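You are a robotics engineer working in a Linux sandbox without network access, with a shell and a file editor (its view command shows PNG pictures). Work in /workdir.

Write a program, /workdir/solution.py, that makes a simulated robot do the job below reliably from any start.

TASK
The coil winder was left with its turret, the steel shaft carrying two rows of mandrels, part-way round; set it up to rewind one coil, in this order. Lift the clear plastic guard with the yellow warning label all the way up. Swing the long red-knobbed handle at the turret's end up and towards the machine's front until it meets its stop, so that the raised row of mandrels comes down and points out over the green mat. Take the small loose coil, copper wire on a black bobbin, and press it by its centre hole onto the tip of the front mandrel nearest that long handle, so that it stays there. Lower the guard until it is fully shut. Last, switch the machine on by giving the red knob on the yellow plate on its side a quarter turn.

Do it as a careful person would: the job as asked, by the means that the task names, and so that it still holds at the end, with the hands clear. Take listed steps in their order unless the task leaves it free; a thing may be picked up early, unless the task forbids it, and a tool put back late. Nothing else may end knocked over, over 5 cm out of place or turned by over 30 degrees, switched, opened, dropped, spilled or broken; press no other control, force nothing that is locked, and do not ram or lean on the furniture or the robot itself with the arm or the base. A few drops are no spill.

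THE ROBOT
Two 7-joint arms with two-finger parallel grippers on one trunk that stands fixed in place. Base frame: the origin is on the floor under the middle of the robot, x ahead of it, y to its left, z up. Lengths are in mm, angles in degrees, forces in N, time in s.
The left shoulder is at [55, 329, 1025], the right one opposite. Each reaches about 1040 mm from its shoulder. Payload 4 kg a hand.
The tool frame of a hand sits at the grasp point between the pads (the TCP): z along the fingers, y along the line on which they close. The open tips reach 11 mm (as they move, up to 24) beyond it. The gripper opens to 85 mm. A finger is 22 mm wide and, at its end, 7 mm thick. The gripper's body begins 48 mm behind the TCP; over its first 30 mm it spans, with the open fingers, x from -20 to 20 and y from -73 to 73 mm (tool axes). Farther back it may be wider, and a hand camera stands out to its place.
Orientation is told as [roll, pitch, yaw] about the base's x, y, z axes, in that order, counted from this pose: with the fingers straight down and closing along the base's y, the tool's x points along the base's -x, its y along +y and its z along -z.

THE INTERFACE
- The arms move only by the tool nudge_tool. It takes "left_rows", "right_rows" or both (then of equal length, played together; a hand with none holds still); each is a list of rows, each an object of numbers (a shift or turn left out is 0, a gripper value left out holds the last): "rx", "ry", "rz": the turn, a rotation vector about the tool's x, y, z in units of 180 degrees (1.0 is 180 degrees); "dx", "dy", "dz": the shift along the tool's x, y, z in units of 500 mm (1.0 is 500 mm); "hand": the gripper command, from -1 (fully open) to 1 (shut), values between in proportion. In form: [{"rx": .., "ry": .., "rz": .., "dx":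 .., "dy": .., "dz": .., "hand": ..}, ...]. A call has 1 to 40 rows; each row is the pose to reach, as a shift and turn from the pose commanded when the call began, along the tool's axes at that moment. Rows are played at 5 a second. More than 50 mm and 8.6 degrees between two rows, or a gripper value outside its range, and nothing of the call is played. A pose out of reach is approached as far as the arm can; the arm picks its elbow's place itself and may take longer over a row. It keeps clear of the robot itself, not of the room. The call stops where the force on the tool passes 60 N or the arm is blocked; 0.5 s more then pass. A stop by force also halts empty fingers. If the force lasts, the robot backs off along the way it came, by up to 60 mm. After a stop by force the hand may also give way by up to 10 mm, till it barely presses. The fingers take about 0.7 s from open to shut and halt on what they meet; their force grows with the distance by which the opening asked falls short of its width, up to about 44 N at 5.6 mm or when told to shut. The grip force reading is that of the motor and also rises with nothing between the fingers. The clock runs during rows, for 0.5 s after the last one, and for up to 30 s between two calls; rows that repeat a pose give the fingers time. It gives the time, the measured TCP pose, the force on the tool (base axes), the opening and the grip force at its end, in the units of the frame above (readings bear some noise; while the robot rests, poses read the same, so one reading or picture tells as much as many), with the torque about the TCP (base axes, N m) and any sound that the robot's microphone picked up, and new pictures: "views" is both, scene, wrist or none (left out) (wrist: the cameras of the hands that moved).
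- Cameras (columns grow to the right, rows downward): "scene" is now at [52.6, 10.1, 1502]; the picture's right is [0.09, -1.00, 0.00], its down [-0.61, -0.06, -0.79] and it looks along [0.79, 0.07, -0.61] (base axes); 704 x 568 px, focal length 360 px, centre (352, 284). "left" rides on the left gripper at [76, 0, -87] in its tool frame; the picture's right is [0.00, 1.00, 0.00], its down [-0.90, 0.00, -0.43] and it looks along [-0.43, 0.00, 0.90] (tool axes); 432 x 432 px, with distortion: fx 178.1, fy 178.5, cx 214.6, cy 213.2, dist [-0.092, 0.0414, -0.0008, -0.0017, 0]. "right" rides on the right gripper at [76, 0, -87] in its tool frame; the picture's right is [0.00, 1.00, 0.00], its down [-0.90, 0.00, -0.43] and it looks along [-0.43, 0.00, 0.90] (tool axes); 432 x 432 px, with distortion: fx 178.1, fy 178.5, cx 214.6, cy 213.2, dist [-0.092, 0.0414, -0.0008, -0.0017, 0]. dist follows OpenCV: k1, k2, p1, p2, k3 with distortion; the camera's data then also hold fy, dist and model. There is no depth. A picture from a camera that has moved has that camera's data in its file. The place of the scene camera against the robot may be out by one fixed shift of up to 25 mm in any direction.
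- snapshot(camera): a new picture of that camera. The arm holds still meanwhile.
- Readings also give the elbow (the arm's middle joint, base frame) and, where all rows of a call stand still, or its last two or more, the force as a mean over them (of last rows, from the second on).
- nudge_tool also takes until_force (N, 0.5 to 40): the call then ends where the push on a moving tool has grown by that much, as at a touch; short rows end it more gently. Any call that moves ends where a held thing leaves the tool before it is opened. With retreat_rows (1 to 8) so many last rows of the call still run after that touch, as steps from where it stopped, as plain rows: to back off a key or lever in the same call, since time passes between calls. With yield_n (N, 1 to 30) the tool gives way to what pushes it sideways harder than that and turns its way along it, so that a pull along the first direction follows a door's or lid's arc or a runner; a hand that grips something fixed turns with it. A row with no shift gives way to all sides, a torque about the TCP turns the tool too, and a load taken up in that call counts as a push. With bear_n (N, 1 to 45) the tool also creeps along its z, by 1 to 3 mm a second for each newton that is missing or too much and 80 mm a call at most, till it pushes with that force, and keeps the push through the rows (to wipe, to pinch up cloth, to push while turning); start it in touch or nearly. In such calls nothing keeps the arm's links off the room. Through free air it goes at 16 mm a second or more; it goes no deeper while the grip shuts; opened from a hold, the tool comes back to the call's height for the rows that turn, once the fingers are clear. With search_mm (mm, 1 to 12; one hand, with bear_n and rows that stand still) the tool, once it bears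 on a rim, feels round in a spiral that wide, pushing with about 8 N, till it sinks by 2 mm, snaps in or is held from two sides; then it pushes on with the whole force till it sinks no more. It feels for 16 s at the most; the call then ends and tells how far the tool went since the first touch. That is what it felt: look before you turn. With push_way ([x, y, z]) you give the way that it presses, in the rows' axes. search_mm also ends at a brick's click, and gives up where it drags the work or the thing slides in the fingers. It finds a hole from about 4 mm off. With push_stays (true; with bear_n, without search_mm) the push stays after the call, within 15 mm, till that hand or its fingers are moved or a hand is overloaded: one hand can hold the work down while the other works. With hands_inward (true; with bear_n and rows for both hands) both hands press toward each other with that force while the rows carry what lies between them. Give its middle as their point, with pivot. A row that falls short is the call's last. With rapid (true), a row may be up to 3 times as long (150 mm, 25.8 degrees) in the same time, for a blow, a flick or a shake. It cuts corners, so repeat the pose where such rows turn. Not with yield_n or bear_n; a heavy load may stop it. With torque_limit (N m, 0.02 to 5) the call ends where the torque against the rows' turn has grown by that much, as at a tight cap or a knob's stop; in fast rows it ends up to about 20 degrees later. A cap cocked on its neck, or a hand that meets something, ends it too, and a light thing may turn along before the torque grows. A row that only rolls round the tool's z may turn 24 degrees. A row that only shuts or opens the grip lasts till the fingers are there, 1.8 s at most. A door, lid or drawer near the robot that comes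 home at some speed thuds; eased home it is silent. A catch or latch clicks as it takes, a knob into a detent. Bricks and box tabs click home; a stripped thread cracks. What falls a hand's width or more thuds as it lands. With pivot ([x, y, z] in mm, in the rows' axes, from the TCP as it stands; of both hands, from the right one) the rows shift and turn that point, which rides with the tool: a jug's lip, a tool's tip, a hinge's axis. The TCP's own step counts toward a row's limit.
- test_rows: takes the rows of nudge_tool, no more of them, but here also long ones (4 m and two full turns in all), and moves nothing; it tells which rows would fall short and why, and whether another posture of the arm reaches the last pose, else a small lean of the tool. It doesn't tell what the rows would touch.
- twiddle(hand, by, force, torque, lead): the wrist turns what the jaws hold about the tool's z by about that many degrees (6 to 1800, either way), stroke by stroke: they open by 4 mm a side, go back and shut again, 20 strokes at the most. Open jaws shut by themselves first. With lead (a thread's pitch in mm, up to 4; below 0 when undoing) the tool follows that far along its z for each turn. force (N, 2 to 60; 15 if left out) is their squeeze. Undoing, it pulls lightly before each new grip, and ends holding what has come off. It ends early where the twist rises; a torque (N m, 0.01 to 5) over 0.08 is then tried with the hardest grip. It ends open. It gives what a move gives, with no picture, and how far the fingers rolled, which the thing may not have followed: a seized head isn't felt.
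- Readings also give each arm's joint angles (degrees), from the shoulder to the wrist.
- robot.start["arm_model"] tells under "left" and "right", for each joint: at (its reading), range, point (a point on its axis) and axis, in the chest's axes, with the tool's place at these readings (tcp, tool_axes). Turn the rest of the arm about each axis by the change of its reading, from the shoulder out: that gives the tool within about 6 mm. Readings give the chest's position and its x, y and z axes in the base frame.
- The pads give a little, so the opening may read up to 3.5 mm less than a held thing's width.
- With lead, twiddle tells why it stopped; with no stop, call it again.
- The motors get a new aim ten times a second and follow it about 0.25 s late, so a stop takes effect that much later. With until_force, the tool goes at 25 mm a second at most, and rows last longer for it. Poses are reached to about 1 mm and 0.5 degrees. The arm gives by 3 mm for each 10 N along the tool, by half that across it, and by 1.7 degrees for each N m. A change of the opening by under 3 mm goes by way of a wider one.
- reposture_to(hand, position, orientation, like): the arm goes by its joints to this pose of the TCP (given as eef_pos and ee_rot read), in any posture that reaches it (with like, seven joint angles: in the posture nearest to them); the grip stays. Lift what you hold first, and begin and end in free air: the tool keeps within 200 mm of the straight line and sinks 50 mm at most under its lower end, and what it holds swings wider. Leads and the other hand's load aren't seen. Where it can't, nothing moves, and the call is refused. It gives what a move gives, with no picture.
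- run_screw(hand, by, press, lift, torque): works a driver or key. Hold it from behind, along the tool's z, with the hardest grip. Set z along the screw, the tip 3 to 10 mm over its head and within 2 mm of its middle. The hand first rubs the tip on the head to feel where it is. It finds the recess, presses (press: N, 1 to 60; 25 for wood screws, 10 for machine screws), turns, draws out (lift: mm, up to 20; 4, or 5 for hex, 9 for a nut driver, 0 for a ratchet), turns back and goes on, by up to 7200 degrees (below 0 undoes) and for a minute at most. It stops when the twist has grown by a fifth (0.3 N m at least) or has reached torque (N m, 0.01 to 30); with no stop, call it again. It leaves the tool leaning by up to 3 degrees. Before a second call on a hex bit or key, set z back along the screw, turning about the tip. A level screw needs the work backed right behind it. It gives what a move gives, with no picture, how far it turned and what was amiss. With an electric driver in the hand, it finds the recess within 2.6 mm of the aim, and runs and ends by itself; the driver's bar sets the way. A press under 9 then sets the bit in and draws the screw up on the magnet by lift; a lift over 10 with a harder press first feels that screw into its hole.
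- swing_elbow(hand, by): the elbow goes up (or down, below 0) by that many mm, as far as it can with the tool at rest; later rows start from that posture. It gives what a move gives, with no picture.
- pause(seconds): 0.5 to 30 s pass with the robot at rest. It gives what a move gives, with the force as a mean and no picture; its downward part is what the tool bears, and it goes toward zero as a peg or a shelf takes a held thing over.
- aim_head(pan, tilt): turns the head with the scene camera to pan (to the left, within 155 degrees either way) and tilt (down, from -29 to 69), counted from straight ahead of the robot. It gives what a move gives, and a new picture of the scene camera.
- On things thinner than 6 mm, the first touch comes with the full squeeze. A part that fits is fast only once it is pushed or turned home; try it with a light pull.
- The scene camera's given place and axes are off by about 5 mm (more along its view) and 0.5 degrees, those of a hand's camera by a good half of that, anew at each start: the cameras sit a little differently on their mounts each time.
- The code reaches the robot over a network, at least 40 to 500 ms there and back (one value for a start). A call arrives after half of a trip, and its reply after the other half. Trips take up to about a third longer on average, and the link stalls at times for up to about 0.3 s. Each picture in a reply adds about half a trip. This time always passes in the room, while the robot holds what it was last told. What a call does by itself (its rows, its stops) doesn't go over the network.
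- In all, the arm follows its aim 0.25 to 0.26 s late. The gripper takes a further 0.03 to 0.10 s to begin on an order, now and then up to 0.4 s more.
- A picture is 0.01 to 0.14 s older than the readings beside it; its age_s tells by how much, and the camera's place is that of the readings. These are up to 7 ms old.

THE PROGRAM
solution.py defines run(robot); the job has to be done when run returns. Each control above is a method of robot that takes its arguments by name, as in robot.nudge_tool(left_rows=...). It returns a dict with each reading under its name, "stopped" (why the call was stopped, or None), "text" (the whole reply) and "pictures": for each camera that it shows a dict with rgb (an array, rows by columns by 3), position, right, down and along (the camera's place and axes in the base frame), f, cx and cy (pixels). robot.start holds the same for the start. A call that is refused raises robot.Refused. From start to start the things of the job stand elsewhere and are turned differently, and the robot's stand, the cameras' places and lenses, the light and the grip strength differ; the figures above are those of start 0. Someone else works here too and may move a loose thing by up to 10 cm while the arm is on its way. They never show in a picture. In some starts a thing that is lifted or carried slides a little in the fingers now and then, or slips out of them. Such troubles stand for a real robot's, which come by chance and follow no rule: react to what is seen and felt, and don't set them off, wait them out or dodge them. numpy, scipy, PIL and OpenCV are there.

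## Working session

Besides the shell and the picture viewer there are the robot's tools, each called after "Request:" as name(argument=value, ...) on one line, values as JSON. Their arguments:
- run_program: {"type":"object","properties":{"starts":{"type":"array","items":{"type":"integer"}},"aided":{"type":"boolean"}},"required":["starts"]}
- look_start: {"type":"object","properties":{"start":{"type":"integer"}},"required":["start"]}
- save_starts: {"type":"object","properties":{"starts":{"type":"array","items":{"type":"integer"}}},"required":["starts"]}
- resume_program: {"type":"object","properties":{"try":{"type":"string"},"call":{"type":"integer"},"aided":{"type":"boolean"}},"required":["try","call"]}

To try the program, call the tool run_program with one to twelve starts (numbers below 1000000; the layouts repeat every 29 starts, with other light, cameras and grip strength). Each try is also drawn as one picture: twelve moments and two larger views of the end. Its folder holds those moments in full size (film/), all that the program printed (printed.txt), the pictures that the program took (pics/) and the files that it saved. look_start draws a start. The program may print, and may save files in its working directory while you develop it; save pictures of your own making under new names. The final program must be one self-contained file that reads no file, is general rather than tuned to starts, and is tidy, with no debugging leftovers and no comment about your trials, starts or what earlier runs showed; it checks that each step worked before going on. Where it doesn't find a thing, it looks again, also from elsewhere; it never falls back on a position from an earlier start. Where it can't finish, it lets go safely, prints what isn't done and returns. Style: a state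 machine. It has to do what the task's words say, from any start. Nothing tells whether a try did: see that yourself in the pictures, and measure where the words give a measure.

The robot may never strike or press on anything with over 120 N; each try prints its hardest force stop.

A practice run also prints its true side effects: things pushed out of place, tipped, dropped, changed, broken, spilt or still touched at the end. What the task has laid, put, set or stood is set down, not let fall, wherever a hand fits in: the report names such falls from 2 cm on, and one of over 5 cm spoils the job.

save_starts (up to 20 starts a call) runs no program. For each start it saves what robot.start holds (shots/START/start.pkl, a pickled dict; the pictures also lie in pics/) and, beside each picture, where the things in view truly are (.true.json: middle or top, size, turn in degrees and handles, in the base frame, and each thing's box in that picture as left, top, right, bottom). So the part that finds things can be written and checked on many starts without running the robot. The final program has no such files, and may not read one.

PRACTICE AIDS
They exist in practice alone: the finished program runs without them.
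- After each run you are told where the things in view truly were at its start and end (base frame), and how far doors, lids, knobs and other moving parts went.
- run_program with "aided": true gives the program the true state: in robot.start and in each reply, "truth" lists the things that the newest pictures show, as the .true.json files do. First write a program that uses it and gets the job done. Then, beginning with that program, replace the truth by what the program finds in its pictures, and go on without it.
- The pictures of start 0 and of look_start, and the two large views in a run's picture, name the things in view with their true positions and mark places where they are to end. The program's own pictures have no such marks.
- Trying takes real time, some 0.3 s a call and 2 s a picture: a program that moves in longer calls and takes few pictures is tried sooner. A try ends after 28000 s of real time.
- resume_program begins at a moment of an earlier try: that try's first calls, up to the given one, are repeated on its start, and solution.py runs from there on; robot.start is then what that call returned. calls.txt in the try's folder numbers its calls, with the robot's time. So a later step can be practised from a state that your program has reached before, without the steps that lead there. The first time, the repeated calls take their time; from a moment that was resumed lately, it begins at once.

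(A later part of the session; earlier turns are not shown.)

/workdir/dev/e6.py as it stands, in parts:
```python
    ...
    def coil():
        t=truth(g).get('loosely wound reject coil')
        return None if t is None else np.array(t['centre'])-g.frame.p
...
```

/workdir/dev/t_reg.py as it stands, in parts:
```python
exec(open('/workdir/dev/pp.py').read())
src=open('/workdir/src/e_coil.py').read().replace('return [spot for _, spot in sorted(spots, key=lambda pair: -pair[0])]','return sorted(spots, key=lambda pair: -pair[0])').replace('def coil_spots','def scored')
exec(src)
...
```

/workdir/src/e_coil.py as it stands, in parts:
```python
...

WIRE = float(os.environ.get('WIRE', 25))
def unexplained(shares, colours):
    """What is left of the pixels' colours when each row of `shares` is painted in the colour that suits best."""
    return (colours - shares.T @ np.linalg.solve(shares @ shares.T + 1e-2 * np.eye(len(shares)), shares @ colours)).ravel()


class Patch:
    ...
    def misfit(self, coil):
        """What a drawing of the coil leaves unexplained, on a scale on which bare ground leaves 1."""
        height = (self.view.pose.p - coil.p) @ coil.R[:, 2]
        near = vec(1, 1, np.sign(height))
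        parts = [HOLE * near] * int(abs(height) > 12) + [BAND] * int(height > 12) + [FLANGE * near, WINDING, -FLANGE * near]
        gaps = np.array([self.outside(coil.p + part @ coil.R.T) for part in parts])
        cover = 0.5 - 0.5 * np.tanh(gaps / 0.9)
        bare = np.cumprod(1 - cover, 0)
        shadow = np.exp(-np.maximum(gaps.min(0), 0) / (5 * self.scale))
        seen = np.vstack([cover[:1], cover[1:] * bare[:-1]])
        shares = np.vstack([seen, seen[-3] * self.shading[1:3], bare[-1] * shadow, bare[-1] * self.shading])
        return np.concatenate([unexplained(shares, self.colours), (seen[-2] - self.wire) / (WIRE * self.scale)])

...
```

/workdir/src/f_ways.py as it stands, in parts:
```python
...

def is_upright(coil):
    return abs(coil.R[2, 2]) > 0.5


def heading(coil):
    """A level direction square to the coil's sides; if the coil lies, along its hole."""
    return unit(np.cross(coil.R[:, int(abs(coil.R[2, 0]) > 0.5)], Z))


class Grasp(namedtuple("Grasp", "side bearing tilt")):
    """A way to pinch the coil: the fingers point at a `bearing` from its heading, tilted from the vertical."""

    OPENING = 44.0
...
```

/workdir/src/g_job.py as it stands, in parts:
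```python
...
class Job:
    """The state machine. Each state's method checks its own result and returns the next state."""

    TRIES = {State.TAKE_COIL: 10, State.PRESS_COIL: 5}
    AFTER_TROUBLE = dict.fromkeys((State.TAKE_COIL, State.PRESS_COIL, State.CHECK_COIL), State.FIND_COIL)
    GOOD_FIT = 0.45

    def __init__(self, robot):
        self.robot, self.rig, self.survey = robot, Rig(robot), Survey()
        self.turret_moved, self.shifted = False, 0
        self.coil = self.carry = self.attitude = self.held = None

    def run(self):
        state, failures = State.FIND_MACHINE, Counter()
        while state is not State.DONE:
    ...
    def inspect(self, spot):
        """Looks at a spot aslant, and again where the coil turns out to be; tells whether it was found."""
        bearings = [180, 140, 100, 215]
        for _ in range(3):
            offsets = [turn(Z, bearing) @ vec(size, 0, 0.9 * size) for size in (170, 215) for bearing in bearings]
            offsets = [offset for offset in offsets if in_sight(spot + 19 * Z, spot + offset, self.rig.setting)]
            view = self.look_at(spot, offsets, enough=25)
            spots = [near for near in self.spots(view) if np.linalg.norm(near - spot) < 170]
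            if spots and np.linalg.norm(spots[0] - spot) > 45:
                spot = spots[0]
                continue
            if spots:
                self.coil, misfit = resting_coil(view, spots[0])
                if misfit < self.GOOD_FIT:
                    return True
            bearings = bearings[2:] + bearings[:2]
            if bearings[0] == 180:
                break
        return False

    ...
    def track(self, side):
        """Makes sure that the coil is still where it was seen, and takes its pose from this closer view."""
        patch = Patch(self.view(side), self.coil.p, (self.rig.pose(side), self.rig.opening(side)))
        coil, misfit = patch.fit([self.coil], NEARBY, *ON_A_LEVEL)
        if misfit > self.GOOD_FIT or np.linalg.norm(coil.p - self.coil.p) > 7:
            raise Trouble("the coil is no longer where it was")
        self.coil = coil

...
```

```bash
cd /workdir && cat src/c_rig.py src/d_see.py
```

```text
Move = namedtuple("Move", "side way_in work way_out opening holding settings", defaults=(FULL_OPENING, None, None))
"""A stretch of work for one hand: three lists of poses, its opening, what it holds, the settings it works through."""


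class Planner:
    """Tries out motions on a model of the robot and the room.

    An arm is steered by its tool alone and moves its joints as little as it can, so the posture in which it
    arrives depends on the path. Its `ease` is how many mm it has to spare from the room, from the robot's
    body and, scaled to match, from its joints' ends.
    """

    MARGIN = 32.0
    STRIDE = (30.0, 6.0, 7.0)
    """The most that the tool may move and turn, and a joint may turn, in one row of a route."""

    def __init__(self, start):
        self.state = start
        self.chains = {side: Chain(start, side) for side in SIDES}
        self.frame = Pose(np.zeros(3), np.eye(3))
        self.setting = Setting(guard=0.0, turret=0.0)
        self.random = np.random.default_rng(1)

    def to_base(self, pose):
        return Pose(pose.p @ self.frame.R.T + self.frame.p, self.frame.R @ pose.R)

    def to_machine(self, pose):
        return Pose((pose.p - self.frame.p) @ self.frame.R, self.frame.R.T @ pose.R)

    def joints(self, side):
        return np.array(self.state[side + "_joint angles"], float)

    def opening(self, side):
        return self.state[side + "_width"]

    def gaps(self, side, q, setting, opening, holding=None):
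        """For each posture, the hand's gap to the room and the arm's ease."""
        chain, neighbour = self.chains[side], self.chains[other(side)]
        centres, radii = chain.balls(q, opening)
        room = room_distance((centres - self.frame.p) @ self.frame.R, setting, holding) - radii
        room[..., -4:] += 10 if holding else 0
        upper_arm = np.linalg.norm(centres[..., 13:, None, :] - centres[..., None, :6:2, :], axis=-1) - radii[:6:2]
        far, far_radii = neighbour.balls(self.joints(other(side)), FULL_OPENING)
        body = [box_distance(centres, TRUNK + [neighbour.post]) - radii,
                box_distance(centres[..., 8:, :], [chain.post]) - radii[8:], upper_arm.min(-1) - radii[13:],
                (cdist(centres.reshape(-1, 3), far) - far_radii).min(-1).reshape(room.shape) - radii]
        ease = np.minimum(room[..., :11].min(-1), np.concatenate(body, -1).min(-1) - 15)
        return room[..., 11:].min(-1), np.minimum(ease, chain.freedom(q))

    def stages(self, move):
        """Closely spaced poses all along a move, each with the machine's setting at that moment."""
        settings = move.settings or [self.setting] * len(move.work)
        settings = settings[:1] * len(move.way_in) + settings + settings[-1:] * len(move.way_out)
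        poses = move.way_in + move.work + move.way_out
        yield poses[0], settings[0]
        for start, end, setting in zip(poses, poses[1:], settings[1:]):
            yield from ((pose, setting) for pose in between(start, end, 30, 12))

    def rehearse(self, move, q, hopeless=-np.inf):
        """The least gap of the hand and the least ease of the arm when a move is played from these postures."""
        gap, ease = np.full((2, len(q)), np.inf)
        for pose, setting in self.stages(move):
            before, (q, miss) = q, self.chains[move.side].inverse(q, self.to_base(pose), 3)
            hand, arm = self.gaps(move.side, q, setting, move.opening, move.holding)
            gap = np.minimum(gap, hand)
            ease = np.minimum.reduce([ease, arm, 100 - 2.5 * np.abs(q - before).max(-1), 100 - 60 * np.sqrt(miss)])
            if not np.any(np.minimum(gap, ease) > hopeless):
                break
        return gap, ease

    def rate(self, move):
        """A move's merit, which is how many mm it leaves to spare, the ease to aim at, and postures to begin in."""
        chain, first = self.chains[move.side], self.to_base(next(self.stages(move))[0])
        seeds = np.vstack([self.joints(move.side), 0.8 * self.random.uniform(chain.low, chain.high, (250, 7))])
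        q, miss = chain.inverse(seeds, first, 22)
        q = q[miss < 0.5]
        gap, ease = self.rehearse(move, q, hopeless=0)
        wanted = min(0.75 * ease.max(initial=0), self.MARGIN)
        return np.minimum(gap, ease).max(initial=0), wanted, q[ease > wanted]

    def sketch(self, side, goals, bends, density=1.0):
        """Paths of the tool while the joints go to each of the goals on a bent line, and their lengths in rows."""
        chain, start = self.chains[side], self.joints(side)

        def postures(along):
            waves = np.sin(np.pi * along[..., None] * np.arange(1, bends.shape[1] + 1))
            return start + along[..., None] * (goals - start)[:, None] + waves @ bends

        along = np.linspace(0, 1, 25)
        q = postures(np.tile(along, (len(goals), 1)))
        tool = chain.forward(q)[0]
        turns = np.degrees(np.linalg.norm(np.diff(tool.R, axis=1), axis=(-2, -1))) / np.sqrt(2)
        steps = np.stack([np.linalg.norm(np.diff(tool.p, axis=1), axis=-1), turns, np.abs(np.diff(q, axis=1)).max(-1)], -1)
        runs = np.insert(np.cumsum((steps / self.STRIDE).max(-1) + 1e-6, 1), 0, 0, axis=1)
        even = np.linspace(0, 1, int(density * np.median(runs[:, -1])) + 3)[1:]
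        tool = chain.forward(postures(np.array([np.interp(even * run[-1], run, along) for run in runs])))[0]
        return tool, runs[:, -1]

    def lack(self, move, wanted, paths, lengths):
        """The mm of room that each path lacks at each pose and lastly in the move, and the postures at their ends."""
        side, chain = move.side, self.chains[move.side]
        postures, misses = [np.tile(self.joints(side), (len(lengths), 1))], []
        for p, R in zip(paths.p.swapaxes(0, 1), paths.R.swapaxes(0, 1)):
            q, miss = chain.inverse(postures[-1], Pose(p, R), 2)
            postures.append(q)
            misses.append(miss)
        q = np.stack(postures, 1)
        gaps = np.array(self.gaps(side, q, self.setting, self.opening(side)))
        gone = np.linspace(0, lengths, q.shape[1]).T
        need = np.minimum(gaps[..., :1] + 4 * gone, gaps[..., -1:] + 4 * gone[:, ::-1]) - 3
        lack = (np.minimum(need, self.MARGIN) - gaps).max(0)[:, 1:]
        strain = np.abs(np.diff(q, axis=1)).max(-1) - 1.5 * self.STRIDE[2] * np.maximum(gone[:, 1:2], 1)
        lack = np.maximum.reduce([lack, strain, np.minimum(np.array(misses).T - 3, 60)])
        return np.clip(np.column_stack([lack, wanted - self.rehearse(move, q[:, -1])[1]]), 0, 150), q[:, -1]

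    def leads_well(self, move, wanted, path, tolerance):
        """Whether a path from the present posture, followed in small steps, lacks less room than `tolerance`."""
        here = self.to_machine(self.chains[move.side].forward(self.joints(move.side))[0])
        poses = [pose for start, end in zip([here] + path, path) for pose in between(start, end, 18, 3.6)]
        fine = self.to_base(Pose(*(np.array([part]) for part in zip(*poses))))
        return self.lack(move, wanted, fine, vec(len(path)))[0].max() < tolerance

    def breed(self, move, wanted, goals):
        """A path to a move's first pose that leaves the arm in a good posture, or None.

        Bent joint lines to the `goals` are tried, and the best are varied further for some generations.
        """
        count, best, random = 100, 8, self.random

        def jitter(least, most):
            size = np.exp(random.uniform(np.log(least), np.log(most), (count, 1, 1)))
            return size * random.normal(size=(count, 3, 7)) / [[1], [1.5], [2.5]]

        aims, bends = random.choice(goals, count), jitter(3, 40)
        for _ in range(8):
            paths, lengths = self.sketch(move.side, aims, bends, density=0.9)
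            lack, arrived = self.lack(move, wanted, paths, lengths)
            astray = cdist(arrived, goals).min(1) * (lack[:, -1] > 0)
            order = np.argsort(lengths * (lack[:, :-1].mean(1) + 0.4) + 2 * lack[:, -1] + astray)[:best]
            for k in order[lack[order].max(1) < 2]:
                tool = self.sketch(move.side, aims[[k]], bends[[k]])[0]
                path = [self.to_machine(Pose(p, R)) for p, R in zip(tool.p[0], tool.R[0])]
                if self.leads_well(move, wanted, path, tolerance=4):
                    return path
            parents = np.concatenate([order, random.choice(order, count - best)])
            aims, bends = aims[parents], bends[parents] + jitter(3, 25) * (np.arange(count) >= best)[:, None, None]
        return None

    def route(self, move, wanted, goals):
        """Breeds paths to all the goals, and failing that to each kind of posture among them in turn."""
        path, kinds = self.breed(move, wanted, goals), 0
        goals = goals[np.argsort(np.abs(goals - self.joints(move.side)).sum(-1))]
        while path is None and len(goals) and kinds < 4:
            alike = np.abs(goals - goals[0]).max(-1) < 60
            path, goals, kinds = self.breed(move, wanted, goals[alike]), goals[~alike], kinds + 1
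        return path


class Rig(Planner):
    """The robot as seen from the machine's frame, with motions that keep clear of the room."""

    def __init__(self, robot):
        super().__init__(robot.start)
        self.robot, self.parked = robot, set()

    def call(self, control, **arguments):
        self.state = getattr(self.robot, control)(**arguments)
        return self.state["stopped"]

    def pose(self, side):
        R = Rotation.from_euler("xyz", self.state[side + "_ee_rot"], degrees=True).as_matrix() @ FINGERS_DOWN
        return self.to_machine(Pose(np.array(self.state[side + "_eef_pos"]), R))

    def force(self, side):
        return np.array(self.state[side + "_force"]) @ self.frame.R

    def torque(self, side):
        return np.array(self.state[side + "_wrist_torque"]) @ self.frame.R

    def spheres(self):
        """The middles and radii of spheres that cover both arms."""
        centres, radii = zip(*(self.chains[side].balls(self.joints(side), self.opening(side)) for side in SIDES))
        return (np.vstack(centres) - self.frame.p) @ self.frame.R, np.concatenate(radii)

    def follow(self, side, poses, step=20.0, angle=5.0, rest=2, start=None, **options):
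        """Moves the tool through poses on straight lines; tells why it was stopped, if it was.

        `start` is the pose that was last commanded, where a load keeps the tool away from it.
        """
        path = [start or self.pose(side)]
        for pose in poses:
            path += between(path[-1], pose, step, angle)
        path += path[-1:] * rest
        self.parked.discard(side)
        for first in range(0, len(path) - 1, 40):
            now, rows = path[first], []
            for pose in path[first + 1:first + 41]:
                shift = (pose.p - now.p) @ now.R / 500
                twist = Rotation.from_matrix(now.R.T @ pose.R).as_rotvec() / np.pi
                rows.append(dict(zip(("dx", "dy", "dz", "rx", "ry", "rz"), [*shift.tolist(), *twist.tolist()])))
            if self.call("nudge_tool", **{side + "_rows": rows}, **options):
                break
        return self.state["stopped"]

    def glide(self, side, poses, **options):
        """Like `follow`, where nothing should be met and the last pose has to be reached."""
        stopped = self.follow(side, poses, **options)
        if stopped:
            raise Trouble(f"the hand was stopped: {stopped}")
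        if np.linalg.norm(self.pose(side).p - poses[-1].p) > 8:
            raise Trouble("the hand fell short")

    def grip(self, side, opening):
        """Sets the fingers and tells the opening that they reach."""
        if abs(self.opening(side) - opening) > 2:
            self.call("nudge_tool", **{side + "_rows": [{"hand": 1 - 2 * opening / FULL_OPENING}] * 2})
        return self.opening(side)

    def travel(self, move, wanted, goals):
        """Takes the arm through free air to where a move begins; tells whether it found a way there."""
        for _ in range(5):
            path = self.route(move, wanted, goals)
            if path is None:
                break
            for first in range(0, len(path), 15):
                if self.follow(move.side, path[first:first + 15], step=45, angle=8, rest=1):
                    raise Trouble(f"the arm was stopped on its way: {self.state['stopped']}")
                if not self.leads_well(move, wanted, path[first + 15:] or path[-1:], tolerance=min(12, wanted / 2)):
                    break
            else:
                return True
        return False

    def begin(self, ways, as_move, enough, parking=False):
        """Takes a hand to where the first of the ways begins that has `enough` to spare, or else the best.

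        Gives the way that was chosen.
        """
        def ranked():
            tight = []
            for way in ways:
                move = as_move(way)
                if not parking:
                    self.park(other(move.side))
                merit, *plan = self.rate(move)
                if merit >= enough:
                    yield way, move, plan
                elif merit >= 0.4 * enough:
                    tight.append((merit, (way, move, plan)))
            yield from (option for _, option in sorted(tight, key=lambda pair: -pair[0]))

        for way, move, plan in itertools.islice(ranked(), 4):
            self.grip(move.side, move.opening)
            if self.travel(move, *plan):
                return way
        raise Trouble("the arms find no room for it")

    def place_hand(self, sides, poses, enough, parking=False):
        """Takes a hand to the first of the poses at which there is room, and tells which hand it is."""
        moves = [Move(side, [], [pose], [], max(self.opening(side), 0 if parking else 44))
                 for side in sides for pose in poses]
        return self.begin(moves, lambda move: move, enough, parking).side

    def park(self, side):
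        """Folds an idle arm out to its own side."""
        if side not in self.parked:
            shoulder, sign = self.chains[side].points[1], 1 if side == "left" else -1
            outs = [turn(Z, sign * bearing) @ X for bearing in (85, 105, 125, 145, 65, 45)]
            poses = [self.to_machine(Pose(shoulder + 420 * out + 150 * Z, axes(0.6 * out - Z, -out))) for out in outs]
            self.place_hand([side], poses, enough=50, parking=True)
            self.parked.add(side)


# ---------------------------------------------------------------- seeing the machine

TINTS = {
    "red": (lambda r, g, b: r - np.maximum(g, b), 0.5),
    "yellow": (lambda r, g, b: np.minimum(r, 1.5 * g - 0.5 * r) - b, 0.27),
    "copper": (lambda r, g, b: r - g, 0.4),
    "green": (lambda r, g, b: np.minimum(g - r, 3 * g - 2 * b - r), 0.35),
}
"""For each colour, its strength in a pixel, and the share of the pixel's brightness that this must reach."""


class View:
    """A picture, the machine's setting in it, and the camera's pose in the machine's frame."""

    def __init__(self, camera, picture, setting):
        self.camera, self.setting = camera, setting
        self.rgb = np.asarray(picture["rgb"], np.float32)
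        R = Rotation.from_matrix(np.column_stack([picture[axis] for axis in ("right", "down", "along")])).as_matrix()
        self.given = self.pose = Pose(np.array(picture["position"], float), R)
        self.focal = vec(picture["f"], picture.get("fy", picture["f"]))
        self.centre = vec(picture["cx"], picture["cy"])
        self.distortion = np.array(picture.get("dist", np.zeros(5)), float)

    def project(self, points):
        local = (points - self.pose.p) @ self.pose.R
        depth = np.maximum(local[..., 2], 1e-3 * np.linalg.norm(local, axis=-1))
        x, y = local[..., 0] / depth, local[..., 1] / depth
        k1, k2, p1, p2, k3 = self.distortion
        rr = x * x + y * y
        radial = 1 + rr * (k1 + rr * (k2 + rr * k3)) + 2 * (p1 * y + p2 * x)
        return np.stack([x * radial + p2 * rr, y * radial + p1 * rr], -1) * self.focal + self.centre

    def rays(self, pixels):
        flat = ((np.asarray(pixels, float) - self.centre) / self.focal).reshape(-1, 1, 2)
        plain = cv2.undistortPointsIter(flat, np.eye(3), self.distortion, None, None, (cv2.TERM_CRITERIA_COUNT, 20, 0))
        return unit(np.insert(plain.reshape(np.shape(pixels)), 2, 1, axis=-1)) @ self.pose.R.T

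    def on_level(self, pixels, z):
        rays = self.rays(pixels)
        return self.pose.p + rays * (z - self.pose.p[2]) / rays[..., 2:]

    def shows(self, pixels):
        return np.all((pixels > 1) & (pixels < vec(*self.rgb.shape[1::-1]) - 2), -1)

    def strength(self, colour):
        return TINTS[colour][0](*np.moveaxis(self.rgb, -1, 0))

    def tint(self, colour):
        """How much of the colour each pixel has; from 1 on it counts as being of that colour."""
        return self.strength(colour) / np.maximum(self.rgb.max(-1), 35) / TINTS[colour][1]

    def fill(self, colour, points):
        """For each set of points, the share that has the colour."""
        pixels = self.project(points)
        return np.mean(np.clip(2 * sample(self.tint(colour), pixels) - 1, 0, 1) * self.shows(pixels), -1)

    def outline(self, solid):
        """Points along the outline of a convex solid, and the outward direction at each in the picture."""
        toward = axes(solid.mean(0) - self.pose.p, vec(0.3, 0.5, 0.8))
        local = (solid - self.pose.p) @ toward
        ring = solid[cv2.convexHull(np.float32(1000 * local[:, :2] / local[:, 2:]), returnPoints=False)[:, 0]]
        ring = np.vstack([ring, ring[:1]])
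        run = np.concatenate([[0], np.cumsum(np.linalg.norm(np.diff(ring, axis=0), axis=-1))])
        at = np.linspace(0, run[-1], int(np.clip(run[-1] / 8, 32, 200)), endpoint=False) + 1
        points, ahead = (np.column_stack([np.interp(s, run, c) for c in ring.T]) for s in (at, at + 0.5))
        along = self.project(ahead) - self.project(points)
        return points, unit(along[:, ::-1] * [1, -1] + 1e-9)

    def edges(self, colour, points, outward, reach):
        """Which of the outline's points have the colour's edge within `reach` pixels, and where it is."""
        steps = np.arange(-reach - 2, reach + 2.1, 0.5)
        lines = self.project(points)[:, None] + steps[:, None] * outward[:, None]
        inside, level = sample(self.tint(colour), lines) > 1, sample(self.strength(colour), lines)
        middle = np.arange(4, len(steps) - 4)
        drop = level[:, middle - 1] - level[:, middle + 1]
        drop *= inside[:, middle - 3] & ~inside[:, middle + 4] & self.shows(lines[:, middle])
        k = middle[np.argmax(drop / (1 + (steps[middle] / reach) ** 2), 1)]
        near = np.take_along_axis(level, k[:, None] + np.arange(-4, 5), 1)
        share = np.clip((near - near[:, -1:]) / np.maximum(near[:, :2].max(1, keepdims=True) - near[:, -1:], 1), 0, 1)
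        offset = steps[k] + 0.5 * (share.sum(1) - 4.5)
        return drop.max(1) > 4, self.project(points) + offset[:, None] * outward


def sample(image, pixels):
    """The image's values at these (column, row) places."""
    flat = np.float32(np.clip(pixels, -9, 9999)).reshape(-1, pixels.shape[-2], 2)
    values = cv2.remap(np.float32(image), flat, None, cv2.INTER_LINEAR, borderMode=cv2.BORDER_REPLICATE)
    return values.reshape(pixels.shape[:-1] + image.shape[2:])


def blobs(mask, least):
    """The middles and sizes, in pixels, of a mask's larger patches, the largest first."""
    _, _, stats, middles = cv2.connectedComponentsWithStats(mask.astype(np.uint8))
    order = 1 + np.argsort(-stats[1:, cv2.CC_STAT_AREA])
    order = order[stats[order, cv2.CC_STAT_AREA] >= least]
    return middles[order], stats[order, cv2.CC_STAT_AREA]


GLOBE = unit(np.random.default_rng(0).normal(size=(2000, 3)))


def landmarks(setting):
    """The coloured parts of the machine, each as its colour and a convex solid."""
    return {"ball": ("red", swung(BALL, SHAFT, setting.turret) + BALL_RADIUS * GLOBE),
            "plate": ("yellow", corners(PLATE)),
            "label": ("yellow", swung(corners(LABEL), HINGE, setting.guard)),
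            "mat": ("green", corners(MAT))}


def dial(colour, points, pivot, angles):
    return colour, np.array([swung(points, pivot, angle) for angle in angles]), angles


DEPTHS = np.arange(-4.0, 32)
SCALES = {
    "guard": dial("yellow", corners(LABEL).mean(0) + GLOBE[:60] * [32, 7, 0], HINGE, np.arange(-15, 116)),
    "turret": dial("red", BALL + 0.9 * BALL_RADIUS * GLOBE[:60], SHAFT, np.arange(-15, 181)),
    "switch": dial("red", np.vstack([SWITCH + vec(-16, y, 0) + GLOBE[:30] * [2, 3, 3] for y in (-11, 11)]), SWITCH,
                   np.arange(-45, 136, 3)),
    "coil": ("copper", np.array([PIN_TIP + vec(-9, COIL[2] / 2 - depth, 5) + GLOBE[:60] * [4, 7, 4] for depth in DEPTHS]),
             DEPTHS),
}
"""For each part, the colour that marks it and where that colour is at each of the part's positions."""


def gauge(views, part):
    """The angle of a part that turns, or how far the coil is on the pin; None where the views don't show it."""
    colour, places, positions = SCALES[part]
    fills = np.array([view.fill(colour, places) for view in views])
    total = fills.sum(0)
    if fills[:, np.argmax(total)].max() < 0.45:
        return None
    weights = np.maximum(total - 0.8 * total.max() - 0.2 * total.min(), 0)
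    patches = ndimage.label(weights > 0)[0]
    return np.average(positions, weights=weights * (patches == patches[np.argmax(total)]))


class Survey:
    """Where the machine stands and how the cameras sit, fitted to the landmarks' outlines in all pictures.

    The unknowns are the machine's x, y and turn, the angle at which the turret was left, and a shift and
    a turn for each camera. A view whose turret setting is None shows the turret as it was left.
    """

    CAMERAS = ("scene",) + SIDES
    SPREAD = np.concatenate([[1e4] * 4, [14] * 3, [0.5] * 3] + [[2.5] * 3, [0.3] * 3] * 2)

    def __init__(self):
        self.views, self.values, self.doubt = [], np.zeros(22), self.SPREAD
        self.seen = {}

    @property
    def frame(self):
        return Pose(vec(*self.values[:2], 0), turn(Z, self.values[2]))

    @property
    def turret(self):
        return self.values[3]

    def place(self, *views):
        """Gives the views their poses in the machine's frame."""
        frame, errors = self.frame, self.values[4:].reshape(3, 2, 3)
        turns = Rotation.from_rotvec(errors[:, 1], degrees=True).as_matrix()
        for view in views:
            k = self.CAMERAS.index(view.camera)
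            shift = view.given.R @ errors[k, 0] if k else errors[k, 0]
            view.pose = Pose((view.given.p + shift - frame.p) @ frame.R, frame.R.T @ view.given.R @ turns[k])

    def search(self, view):
        """Looks for the machine in one picture: each red patch may be the handle's ball."""
        view.pose = view.given
        gaps = {colour: ndimage.distance_transform_edt(view.tint(colour) < 1) for colour in ("yellow", "green")}
        marks = np.array([corners(PLATE).mean(0), corners(LABEL).mean(0)] + [vec(x, 195, MAT_Z) for x in (-285, 250)]
                         + [vec(-285, 100, MAT_Z)])
        bearings = np.arange(0.0, 360.0, 2.0)
        turns = np.array([turn(Z, bearing) for bearing in bearings])
        best = (np.inf, None)
        for middle, area in itertools.islice(zip(*blobs(view.tint("red") > 1, 25)), 6):
            for turret in range(10, 171, 10):
                ball = swung(BALL, SHAFT, turret)
                spot = view.on_level(middle, ball[2])
                depth = (spot - view.pose.p) @ view.pose.R[:, 2]
                if depth < 200:
                    continue
                origins = spot - turns @ ball
                pixels = view.project(origins[:, None] + marks @ turns.transpose(0, 2, 1))
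                gap = np.hstack([sample(gaps["yellow"], pixels[:, :2]), sample(gaps["green"], pixels[:, 2:])])
                cost = np.where(view.shows(pixels), np.minimum(gap, 20), 20).sum(1)
                cost += 40 * abs(np.log(np.sqrt(area / np.pi) * depth / (view.focal[0] * BALL_RADIUS)))
                k = np.argmin(cost)
                if cost[k] < best[0]:
                    best = (cost[k], [*origins[k, :2], wrapped(bearings[k]), turret])
        if best[0] < 50:
            self.values = np.concatenate([best[1], np.zeros(18)])
        return best[0] < 50

    def matches(self, reach):
        """The outline points found within `reach` mm of where they are expected, for each view and landmark."""
        found = []
        for view in self.views:
            setting = view.setting if view.setting.turret is not None else view.setting._replace(turret=self.turret)
            for name, (colour, solid) in landmarks(setting).items():
                if not view.shows(view.project(solid)).any():
                    continue
                points, outward = view.outline(solid)
                pixels = reach * view.focal[0] / np.linalg.norm(points - view.pose.p, axis=-1).min()
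                good, places = view.edges(colour, points, outward, np.clip(pixels, 1.5, 16))
                if name == "mat":
                    good &= (points[:, 1] > 110) & (points[:, 0] < 250)
                if good.sum() >= 6:
                    found.append((view, name, points[good], outward[good], places[good]))
        return found

    def fit(self, reaches):
        """Improves the unknowns, looking for the outlines within each of the `reaches` (mm) in turn."""
        for reach in reaches:
            self.place(*self.views)
            found, before = self.matches(reach), self.values.copy()

            def misses(values):
                self.values = values
                self.place(*self.views)
                each = []
                for view, name, points, outward, places in found:
                    if name == "ball" and view.setting.turret is None:
                        points = points + swung(BALL, SHAFT, values[3]) - swung(BALL, SHAFT, before[3])
                    each.append(np.sum((view.project(points) - places) * outward, -1))
                return each

            def residuals(values):
                slack = max(0.5, reach / 8)
                softened = [miss / (1 + (miss / slack) ** 2) ** 0.4 / slack * np.sqrt(8 / max(len(miss), 24))
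                            for miss in misses(values)]
                return np.concatenate(softened + [np.concatenate([(values - before)[:4], values[4:]]) / self.SPREAD])

            result = least_squares(residuals, before, x_scale=np.minimum(self.SPREAD, 5), max_nfev=15)
            self.doubt = np.sqrt(np.diag(np.linalg.inv(result.jac.T @ result.jac)))
            self.seen = {(view, name): np.sum(np.abs(miss) < 1) for (view, name, *_), miss in zip(found, misses(result.x))}
```

```bash
cd /workdir && cat dev/wrap.py dev/x_drop.py dev/t_mis.py dev/t_coil.py dev/mod.py lg.sh; ls; ls runs 2>/dev/null | tail -20
```

```text
# ---- DEV WRAPPER
import pickle, time as _time, traceback as _tb
_LOG, _TEXT, _REP = [], [], []
def _log(*a):
    _LOG.append(" ".join(str(x) for x in a))
def _r(v, n=1):
    return np.round(np.asarray(v, float), n).tolist()
class _Spy:
    def __init__(s, robot):
        s._r = robot; s.start = robot.start; s.Refused = robot.Refused; s.n = 0; s.job = None; s.t = 0; s.pics = []; s.quiet = None
    def __getattr__(s, name):
        def f(**kw):
            s.n += 1
            try:
                r = getattr(s._r, name)(**kw)
            except s._r.Refused as e:
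                _log(s.n, name, "REFUSED", str(e)[:300], _r(kw.get("like", []), 0))
                raise
            _TEXT.append(f"--- {s.n} {name} {str(kw)[:200]}\n{r.get('text', '')}")
            side = kw.get("hand") or ("left" if "left_rows" in kw else "right" if "right_rows" in kw else None)
            rig = s.job.rig
            line = f"{s.n} t{r.get('time', 0):.0f} {name} {side or kw.get('camera', '')}"
            if side and side + "_eef_pos" in r:
                old = rig.state; rig.state = r
                p = rig.pose(side)
                rows = kw.get(side + "_rows")
                line += f" rows{len(rows) if rows else ''} p{_r(p.p)} z{_r(p.R[:, 2], 2)} F{_r(rig.force(side))} T{_r(np.array(r[side + '_wrist_torque']) @ rig.frame.R, 2)} w{r[side + '_width']}"
                line += " " + str({k: v for k, v in kw.items() if k in ("until_force", "bear_n", "search_mm", "torque_limit")} or "")
                rig.state = old
            if r.get("stopped"): line += " STOP " + str(r["stopped"]).split("): ")[-1][:40]
            for l in r.get("text", "").splitlines():
                if not l.startswith("stopped") and any(k in l.lower() for k in ("sound", "heard", "felt", "short", "sank", "search", "reach")): line += " | " + l[:200]
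            if r.get("truth") and name != "reposture_to" and name != "snapshot":
                T = r["truth"]; T = T["things"] if isinstance(T, dict) else T
                for t in T:
                    if t["name"] in ("clear winder guard", "turret handle", "main switch"): line += f" {t['name'].split()[-1]}={t['now']}"
                    if "reject" in t["name"]: line += f" coil={_r((np.array(t['centre']) - rig.frame.p) @ rig.frame.R)},{t.get('yaw')},{t.get('tilt')}"
            for cam, pic in (r.get("pictures") or {}).items():
                s.pics.append((s.n, cam, pic, tuple(rig.setting), rig.frame, {'survey': s.job.survey.values.copy(), 'joints': {k: rig.joints(k) for k in SIDES}, 'widths': {k: rig.opening(k) for k in SIDES}, 'tools': {k: tuple(rig.pose(k)) for k in SIDES}, 'held': s.job.held and tuple(s.job.held), 'coil': s.job.coil and tuple(s.job.coil)} | {k: v for k, v in r.items() if k not in ("pictures", "text")}))
            _log(line) if s.quiet is None else s.quiet.append(line)
            return r
        return f
def _trace(cls, name, show):
    f = getattr(cls, name) if not isinstance(cls, dict) else cls[name]
    def g(*a, **k):
        t = _time.process_time()
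        try:
            out = f(*a, **k)
        except Trouble as e:
            _log(f"  !! {name}: {e}"); raise
        _log(f"  >> {name} ({_time.process_time() - t:.1f}s)", show(out, *a, **k))
        return out
    if isinstance(cls, dict): cls[name] = g
    else: setattr(cls, name, g)
def _pose(p): return f"{_r(p.p)} x{_r(p.R[:, 0], 2)} z{_r(p.R[:, 2], 2)}"
_gauge = gauge
for _s in State:
    if _s is not State.DONE: _trace(Job, _s.name.lower(), lambda o, *a: f"======== -> {o.name}")
_trace(Job, "learn", lambda o, j, *a, **k: f"{_r(j.survey.values[:4], 2)} doubt {_r(j.survey.doubt[:4], 2)} seen {[(v.camera[0], n, int(c)) for (v, n), c in j.survey.seen.items() if v in a]}")
_trace(Job, "depth", lambda o, j: f"{o:.1f}")
_trace(Job, "see_grip", lambda o, j: _pose(j.held))
_trace(Job, "track", lambda o, j, s: _pose(j.coil))
_trace(Patch, "fit", lambda o, *a: _pose(o[0]) + f" misfit {o[1]:.2f}")
_trace(globals(), "coil_spots", lambda o, *a: _r(o[:4], 0))
_trace(Rig, "begin", lambda o, rig, ways, *a, **k: f"{type(o).__name__} #{[w is o for w in ways].index(True)} {getattr(o, 'side', '')} {o if isinstance(o, (Delivery, Shift)) else ''} merit {rig.merit:.1f} {'park' if (len(a) > 2 and a[2]) else ''}")
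_trace(globals(), "gauge", lambda o, views, part: f"{part} {o if o is None else round(o, 1)} {[v.camera[0] for v in views]} each {[(lambda x: x if x is None else round(float(x), 1))(_gauge([v], part)) for v in views]}")
_MERIT = {}
_rate = Rig.rate
def _rate2(rig, move):
    out = _rate(rig, move); rig.merit = out[0]; _MERIT[id(move)] = out[0]; return out
Rig.rate = _rate2
_travel = Rig.travel
def _travel2(rig, move, wanted, goals):
    rig.merit = _MERIT[id(move)]; rig.robot.quiet = []; rig.routes = 0; t = _time.process_time(); least = np.array([999., 999.])
    try:
        out = _travel(rig, move, wanted, goals)
    finally:
        lines, rig.robot.quiet = rig.robot.quiet, None
        for l in lines:
            if "STOP" in l or "|" in l: _log(l)
    gap, ease = rig.rehearse(move, rig.joints(move.side)[None])
    _log(f"{rig.robot.n} t{rig.state['time']:.0f} travel {move.side} {'ok' if out else 'FAILED'} calls {len(lines)} routes {rig.routes} cpu {_time.process_time() - t:.0f} wanted {wanted:.0f} gap {gap[0]:.0f} ease {ease[0]:.0f} p{_r(rig.pose(move.side).p, 0)} q{_r(rig.joints(move.side), 0)}")
    return out
Rig.travel = _travel2
_route = Rig.route
def _route2(rig, *a):
    rig.routes += 1; return _route(rig, *a)
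Rig.route = _route2
_follow = Rig.follow
def _follow2(rig, side, poses, *a, **k):
    q0 = rig.joints(side); here = rig.pose(side)
    out = _follow(rig, side, poses, *a, **k)
    if rig.robot.quiet is not None and poses:
        q = q0[None]; off = rig.chains[side].forward(q0)[0].p - rig.to_base(here).p
        for s0, s1 in zip([here] + poses, poses):
            for w in between(s0, s1, 10, 2): q = rig.chains[side].inverse(q, shifted(rig.to_base(w), off), 2)[0]
        dq = np.abs(q[0] - rig.joints(side)).max(); miss = np.linalg.norm(rig.pose(side).p - poses[-1].p)
        _REP.append((side, q0, [tuple(rig.to_base(p)) for p in poses], rig.joints(side), q[0]))
        if dq > 8 or miss > 9: _log(f"   ?? dq {dq:.0f} miss {miss:.0f} from {_r(q0, 0)} want {_r(q[0], 0)} got {_r(rig.joints(side), 0)}")
    return out
Rig.follow = _follow2
def run(robot):
    spy = _Spy(robot); job = spy.job = Job(spy)
    try:
        _main(job, spy) if "_main" in globals() else job.run()
    except Exception:
        print(_tb.format_exc()); _log(_tb.format_exc())
    finally:
        open("log.txt", "w").write("\n".join(_LOG) + "\n")
        pickle.dump([(n, c, p, s, tuple(f), r) for n, c, p, s, f, r in spy.pics], open("pics.pkl", "wb"))
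        open("texts.txt", "w").write("\n".join(_TEXT) + "\n"); pickle.dump(_REP, open("rep.pkl", "wb"))
        print("frame", _r(job.survey.values[:4], 2), "calls", spy.n, "cpu", round(_time.process_time()))
def _main(job, robot):
    rig = job.rig
    rnd = np.random.default_rng(int(abs(robot.start["head pan, tilt"][0] * 1000 + robot.start["head pan, tilt"][1] * 77)) + SEED)
    plan = {"k": int(rnd.choice(KS)), "s": rnd.uniform(0.3, 1), "n": 0}
    glide = rig.glide
    def glide2(side, poses, **k):
        if job.held is not None and k.get("step") == 16:
            plan["n"] += 1
            if plan["n"] - 1 == plan["k"]:
                mid = between(rig.pose(side), poses[-1], 2, 1); mid = mid[int(plan["s"] * (len(mid) - 1))]
                glide(side, [mid], **k)
                print("DROP at", plan, _r(in_room(rig.pose(side), job.held).p))
                rig.call("nudge_tool", **{side + "_rows": [{"hand": 0.2}] * 2})
                rig.call("nudge_tool", **{side + "_rows": [{"hand": 1.0}] * 2})
        return glide(side, poses, **k)
    rig.glide = glide2
    job.shut_guard = lambda: State.DONE
    job.run()
SEED, KS = 0, [1, 2, 3, 3, 4]
exec(open('/workdir/dev/pp.py').read())
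import re
rnd=np.random.default_rng(0)
for run in sys.argv[1:]:
    P=pics(run); n0=int(run.split('start')[1]); F,yaw=tr(n0)[:2]; done=0
    for n,v in P.items():
        if v.camera=='scene' or v.setting.guard<90 or v.setting.turret>5 or v.r.get('held'): continue
        T=v.r.get('truth'); T=(T['things'] if isinstance(T,dict) else T) or []
        c=[t for t in T if 'reject' in t['name']]
        if not c: continue
        c=c[0]; true=(np.array(c['centre'])-F.p)@F.R; d=np.linalg.norm(v.pose.p-true)
        if true[2]>850 or d>300: continue
        if run[:3]=='025' and n<84 and c.get('tilt',0)==0: continue
        done+=1
        if done>7: break
        tool=Pose(*v.r['tools'][v.camera]); out=f"{run} {n} tilt {c.get('tilt')} d {d:.0f} "
        tracking=v.r['coil'] is not None and d<195 and np.linalg.norm(v.r['coil'][0]-true)<12
        def fit(off):
            if tracking:
                g=shifted(Pose(*v.r['coil']),off)
                return Patch(v,g.p,(tool,v.r['widths'][v.camera]) if not off.any() else None).fit([g],NEARBY,*ON_A_LEVEL)
            return resting_coil(v,vec(true[0]+3,true[1]-2,true[2]//10*10-(10 if true[2]%10<5 else 0))+off)
        try: coil,m=fit(np.zeros(3))
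        except Trouble: continue
        out+=f"{'track' if tracking else 'look '} err {(coil.p-true).round(1)} z {coil.R[:,2].round(1)} yaw {wrapped(np.degrees(np.arctan2(*heading(coil)[1::-1]))-c['yaw']+yaw,90):.0f} m {m:.2f} false"
        for _ in range(3 if tracking else 1):
            try:
                off=turn(Z,rnd.uniform(0,360))@X*rnd.uniform(22,55); f,m=fit(off); out+=f" {m:.2f}" + ('*' if np.linalg.norm(f.p-true)<12 else '')
            except Trouble: pass
        print(out,flush=True)
exec(open('/workdir/dev/t_plan.py').read().split("if __name__")[0])
for n in map(int,sys.argv[1:]):
    g=rig(n); g.park('right'); g.park('left'); g.setting=Setting(100,0)
    F,yaw,c,cy=tr(n); coil=Pose(c,turn(Z,cy)); 
    W=deliveries(coil)+shifts(coil)
    try:
        w,txt=timed(g,lambda:g.begin(W,lambda w:w.move(coil),ROOM['coil'])); mv=w.move(coil)
        print(n,round(yaw),c.round(),round(wrapped(cy,90)),type(w).__name__,[x is w for x in W].index(True),w.grasp,txt,play(g,mv),flush=True)
    except Trouble as e: print(n,round(yaw),c.round(),round(wrapped(cy,90)),'!!!',e,flush=True)
import glob,pickle,json,time,os
for _f in sorted(glob.glob('/workdir/src/*.py')):
    if os.environ.get('SKIP','#') in _f: continue
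    exec(compile(open(_f).read(),_f,'exec'))
np.set_printoptions(precision=1,suppress=True,linewidth=200)
def tr(n):
    t={x['name']:x for x in json.load(open(f'/workdir/shots/{n%29}/pics/000_scene.true.json'))['things']}
    g=t['turret handle']; a=unit(g['axis']); F=Pose(np.array(g['pivot'])*[1,1,0],np.column_stack([a,np.cross(Z,a),Z]))
    c=t['loosely wound reject coil']; yaw=np.degrees(np.arctan2(a[1],a[0]))
    return F,yaw,(np.array(c['centre'])-F.p)@F.R,c['yaw']-yaw
def st(n): return pickle.load(open(f'/workdir/shots/{n}/start.pkl','rb'))
def overlay(view,setting,s=3,found=None):
    im=cv2.resize(view.rgb[...,::-1].astype(np.uint8),None,fx=s,fy=s,interpolation=cv2.INTER_CUBIC)
    P=lambda u:tuple(np.round((np.clip(u,-999,1999)+.5)*s-.5).astype(int).tolist())
    for name,(c,solid) in landmarks(setting).items():
        p,o=view.outline(solid)
        for u in view.project(p): cv2.circle(im,P(u),1,(255,0,255),-1)
    for v,name,p,o,pl in found or []:
        if v is view:
            for u in pl: cv2.circle(im,P(u),1,(255,255,0),-1)
    return im
#!/bin/sh
# lg.sh run : log without snapshots
grep -vE "^[0-9]+ t[0-9]+ snapshot|>> depth|>> track|>> begin.* park$|>> learn" /workdir/runs/$1/log.txt | sed -E 's/nudge_tool //; s/ switch=0.0//; s/ z\[[^]]*\]//; s/np.float64//g; s/\.0([],])/\1/g; s/, /,/g; s/the force on the tool changed by as much/force/' | cut -c1-${2:-200}
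__pycache__
build.sh
crop.py
dev
lg.sh
mont.py
pics
pr.sh
runs
shots
solution.py
src
start0
tab.py
v
019_start2
020_start11
021_start11
022_start11
023_start10
023_start11
024_start41
024_start44
024_start45
024_start46
024_start47
024_start48
024_start49
024_start50
025_start22
025_start23
025_start24
025_start25
025_start26
025_start27
```

```bash
cd /workdir && python3 - <<'E'
import re
s=open('src/e_coil.py').read()
s=s.replace("WIRE = float(os.environ.get('WIRE', 25))\n","")
s=s.replace("(WIRE * self.scale)","(25 * self.scale)")
open('src/e_coil.py','w').write(s)
E
cat dev/pp.py; export OMP_NUM_THREADS=1; (timeout 500 python3 dev/t_mis.py 025_start24 025_start25 025_start27 025_start26 > v/m1.txt 2>&1 &) ; timeout 500 python3 dev/t_mis.py $(ls runs | grep -E "^01[678]_" | head -14) > v/m2.txt 2>&1; cat v/m1.txt v/m2.txt
```

```text
# helpers for pictures of a run
exec(open('/workdir/dev/mod.py').read())
import sys
def pics(run):
    out={}
    for n,cam,pic,setting,frame,r in pickle.load(open(f'/workdir/runs/{run}/pics.pkl','rb')):
        v=View(cam,pic,Setting(*setting)); F=Pose(*frame); v.pose=Pose((v.given.p-F.p)@F.R,F.R.T@v.given.R); out[n]=v; v.r=r
        if 'survey' in r: S=Survey(); S.values=r['survey']; S.place(v)
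    return out
def crop(v,point,half,s):
    c=np.round(v.project(point)).astype(int); im=np.pad(v.rgb[...,::-1].astype(np.uint8),((half,half),(half,half),(0,0)))
    c=np.clip(c,0,np.array(v.rgb.shape[1::-1]))
    return cv2.resize(im[c[1]:c[1]+2*half,c[0]:c[0]+2*half],None,fx=s,fy=s,interpolation=cv2.INTER_CUBIC)
def sheet(ims,cols,path):
    h=max(i.shape[0] for i in ims); w=max(i.shape[1] for i in ims); out=np.zeros((h*((len(ims)+cols-1)//cols),w*cols,3),np.uint8)
    for k,i in enumerate(ims): out[k//cols*h:k//cols*h+i.shape[0],k%cols*w:k%cols*w+i.shape[1]]=i
    cv2.imwrite(path,out)
Traceback (most recent call last):
  File "/workdir/dev/t_mis.py", line 16, in <module>
    tool=Pose(*v.r['tools'][v.camera]); out=f"{run} {n} tilt {c.get('tilt')} d {d:.0f} "
               ~~~^^^^^^^^^
KeyError: 'tools'
```

```bash
cd /workdir && sleep 45; cat v/m1.txt; ls runs | head -80
```

```text
025_start24 89 tilt 90 d 220 look  err [-1.7  0.1 -0.2] z [0.5 0.9 0. ] yaw -2 m 0.52 false 0.45*
025_start24 94 tilt 90 d 227 look  err [-0.1 -2.7 -1.3] z [-0.4 -0.9  0. ] yaw 2 m 0.47 false 0.46*
025_start24 100 tilt 90 d 203 look  err [-3.4  1.1 -0.2] z [ 0.9 -0.4  0. ] yaw 1 m 0.38 false 0.74
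025_start24 107 tilt 90 d 220 look  err [-1.6 -0.  -0.2] z [0.5 0.9 0. ] yaw -2 m 0.50 false 0.50*
025_start24 110 tilt 90 d 228 look  err [ 0.1 -2.8 -1.3] z [-0.4 -0.9  0. ] yaw 2 m 0.48 false 0.58
025_start24 116 tilt 90 d 202 look  err [-3.2  1.2 -0.2] z [ 0.9 -0.4  0. ] yaw 2 m 0.40 false 0.74*
025_start24 122 tilt 90 d 217 look  err [-1.4  0.2 -0.2] z [-0.5 -0.9  0. ] yaw -2 m 0.54 false 0.75*
025_start25 92 tilt 180 d 222 look  err [-0.7 -0.1  0.5] z [0. 0. 1.] yaw 5 m 0.25 false 0.25*
025_start25 97 tilt 180 d 198 look  err [-0.4  0.3  0.5] z [ 0.  0. -1.] yaw 2 m 0.16 false 0.45
025_start25 99 tilt 180 d 139 track err [-0.3  0.4  0.5] z [0. 0. 1.] yaw 5 m 0.32 false 0.62 0.42 0.61
025_start25 109 tilt 180 d 222 look  err [-0.6 -0.   0.5] z [ 0.  0. -1.] yaw 5 m 0.24 false 0.25*
025_start25 114 tilt 180 d 199 look  err [-0.4  0.4  0.5] z [ 0.  0. -1.] yaw 2 m 0.16 false 0.72
025_start25 116 tilt 180 d 140 track err [-0.3  0.2  0.5] z [ 0.  0. -1.] yaw 2 m 0.25 false 0.60 0.75 0.58
025_start25 125 tilt 180 d 220 look  err [-0.4  0.   0.5] z [ 0.  0. -1.] yaw 2 m 0.25 false 0.57
025_start27 86 tilt 90 d 233 look  err [-0.6  0.3 -0.3] z [-0.6  0.8  0. ] yaw -0 m 0.42 false 0.81
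025_start27 90 tilt 90 d 225 look  err [ 0.4 -0.6 -0.3] z [-0.5  0.8  0. ] yaw -1 m 0.23 false 0.44
025_start27 93 tilt 90 d 210 look  err [-0.   0.3 -0.3] z [-0.6  0.8  0. ] yaw -0 m 0.27 false 0.22*
025_start27 95 tilt 90 d 149 track err [-0.1 -0.  -0.3] z [-0.6  0.8  0. ] yaw -0 m 0.37 false 1.43 1.25 1.51
025_start27 105 tilt 90 d 232 look  err [-0.2  0.4 -0.3] z [-0.6  0.8  0. ] yaw -0 m 0.42 false 0.61
002_start1
004_start0
005_start0
006_start0
007_start0
008_start0
009_start0
010_start0
011_start0
012_start0
013_start1
013_start10
013_start11
013_start13
013_start15
013_start2
013_start5
014_start13
014_start5
015_start2
016_start0
016_start13
017_start1
017_start10
017_start14
017_start5
018_start11
018_start2
018_start3
018_start4
018_start6
018_start7
018_start8
018_start9
019_start2
020_start11
021_start11
022_start11
023_start10
023_start11
024_start41
024_start44
024_start45
024_start46
024_start47
024_start48
024_start49
024_start50
025_start22
025_start23
025_start24
025_start25
025_start26
025_start27
```

```bash
cd /workdir && python3 - <<'E'
s=open('src/e_coil.py').read()
s=s.replace('''

def unexplained(''','''

def is_upright(coil):
    return abs(coil.R[2, 2]) > 0.5


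def fits_well(coil, misfit):
    """Whether a fit is close enough to be the coil; one that lies shows more of its uneven winding."""
    return misfit < (0.42 if is_upright(coil) else 0.7)


def unexplained(''',1)
open('src/e_coil.py','w').write(s)
s=open('src/f_ways.py').read()
s=s.replace('''def is_upright(coil):
    return abs(coil.R[2, 2]) > 0.5


''','')
open('src/f_ways.py','w').write(s)
s=open('src/g_job.py').read()
s=s.replace("    GOOD_FIT = 0.45\n","")
s=s.replace("if misfit < self.GOOD_FIT:","if fits_well(self.coil, misfit):")
s=s.replace("if misfit > self.GOOD_FIT or","if not fits_well(coil, misfit) or")
open('src/g_job.py','w').write(s)
E
sed -n 48,66p src/e_coil.py; ./build.sh dev dev/x_drop.py; cat v/m1.txt | tail -12
```

```text
    rim = signs * [half_x - radius, half_y - radius] + radius * np.column_stack([np.cos(angles), np.sin(angles)])
    return np.vstack([np.insert(rim, 2, level, axis=1) for level in levels])


FLANGE, WINDING = slab(12.75, 11.4, 8.4, 8.6, 9.6), slab(8.8, 8.5, 6, -8.6, 8.6)
BAND, HOLE = corners((-12, 12, -5.35, 5.35, 9.6, 9.6)), corners((-3.75, 3.75, -3.75, 3.75, 9.6, 9.6))


def is_upright(coil):
    return abs(coil.R[2, 2]) > 0.5


def fits_well(coil, misfit):
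    """Whether a fit is close enough to be the coil; one that lies shows more of its uneven winding."""
    return misfit < (0.42 if is_upright(coil) else 0.7)


def unexplained(shares, colours):
    """What is left of the pixels' colours when each row of `shares` is painted in the colour that suits best."""
1664 solution.py
025_start25 99 tilt 180 d 139 track err [-0.3  0.4  0.5] z [0. 0. 1.] yaw 5 m 0.32 false 0.62 0.42 0.61
025_start25 109 tilt 180 d 222 look  err [-0.6 -0.   0.5] z [ 0.  0. -1.] yaw 5 m 0.24 false 0.25*
025_start25 114 tilt 180 d 199 look  err [-0.4  0.4  0.5] z [ 0.  0. -1.] yaw 2 m 0.16 false 0.72
025_start25 116 tilt 180 d 140 track err [-0.3  0.2  0.5] z [ 0.  0. -1.] yaw 2 m 0.25 false 0.60 0.75 0.58
025_start25 125 tilt 180 d 220 look  err [-0.4  0.   0.5] z [ 0.  0. -1.] yaw 2 m 0.25 false 0.57
025_start27 86 tilt 90 d 233 look  err [-0.6  0.3 -0.3] z [-0.6  0.8  0. ] yaw -0 m 0.42 false 0.81
025_start27 90 tilt 90 d 225 look  err [ 0.4 -0.6 -0.3] z [-0.5  0.8  0. ] yaw -1 m 0.23 false 0.44
025_start27 93 tilt 90 d 210 look  err [-0.   0.3 -0.3] z [-0.6  0.8  0. ] yaw -0 m 0.27 false 0.22*
025_start27 95 tilt 90 d 149 track err [-0.1 -0.  -0.3] z [-0.6  0.8  0. ] yaw -0 m 0.37 false 1.43 1.25 1.51
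025_start27 105 tilt 90 d 232 look  err [-0.2  0.4 -0.3] z [-0.6  0.8  0. ] yaw -0 m 0.42 false 0.61
025_start27 110 tilt 90 d 224 look  err [ 0.5 -0.4 -0.3] z [-0.5  0.8  0. ] yaw -1 m 0.21 false 0.46
025_start27 114 tilt 90 d 210 look  err [ 0.3  0.2 -0.3] z [-0.6  0.8  0. ] yaw -0 m 0.30 false 0.66
```

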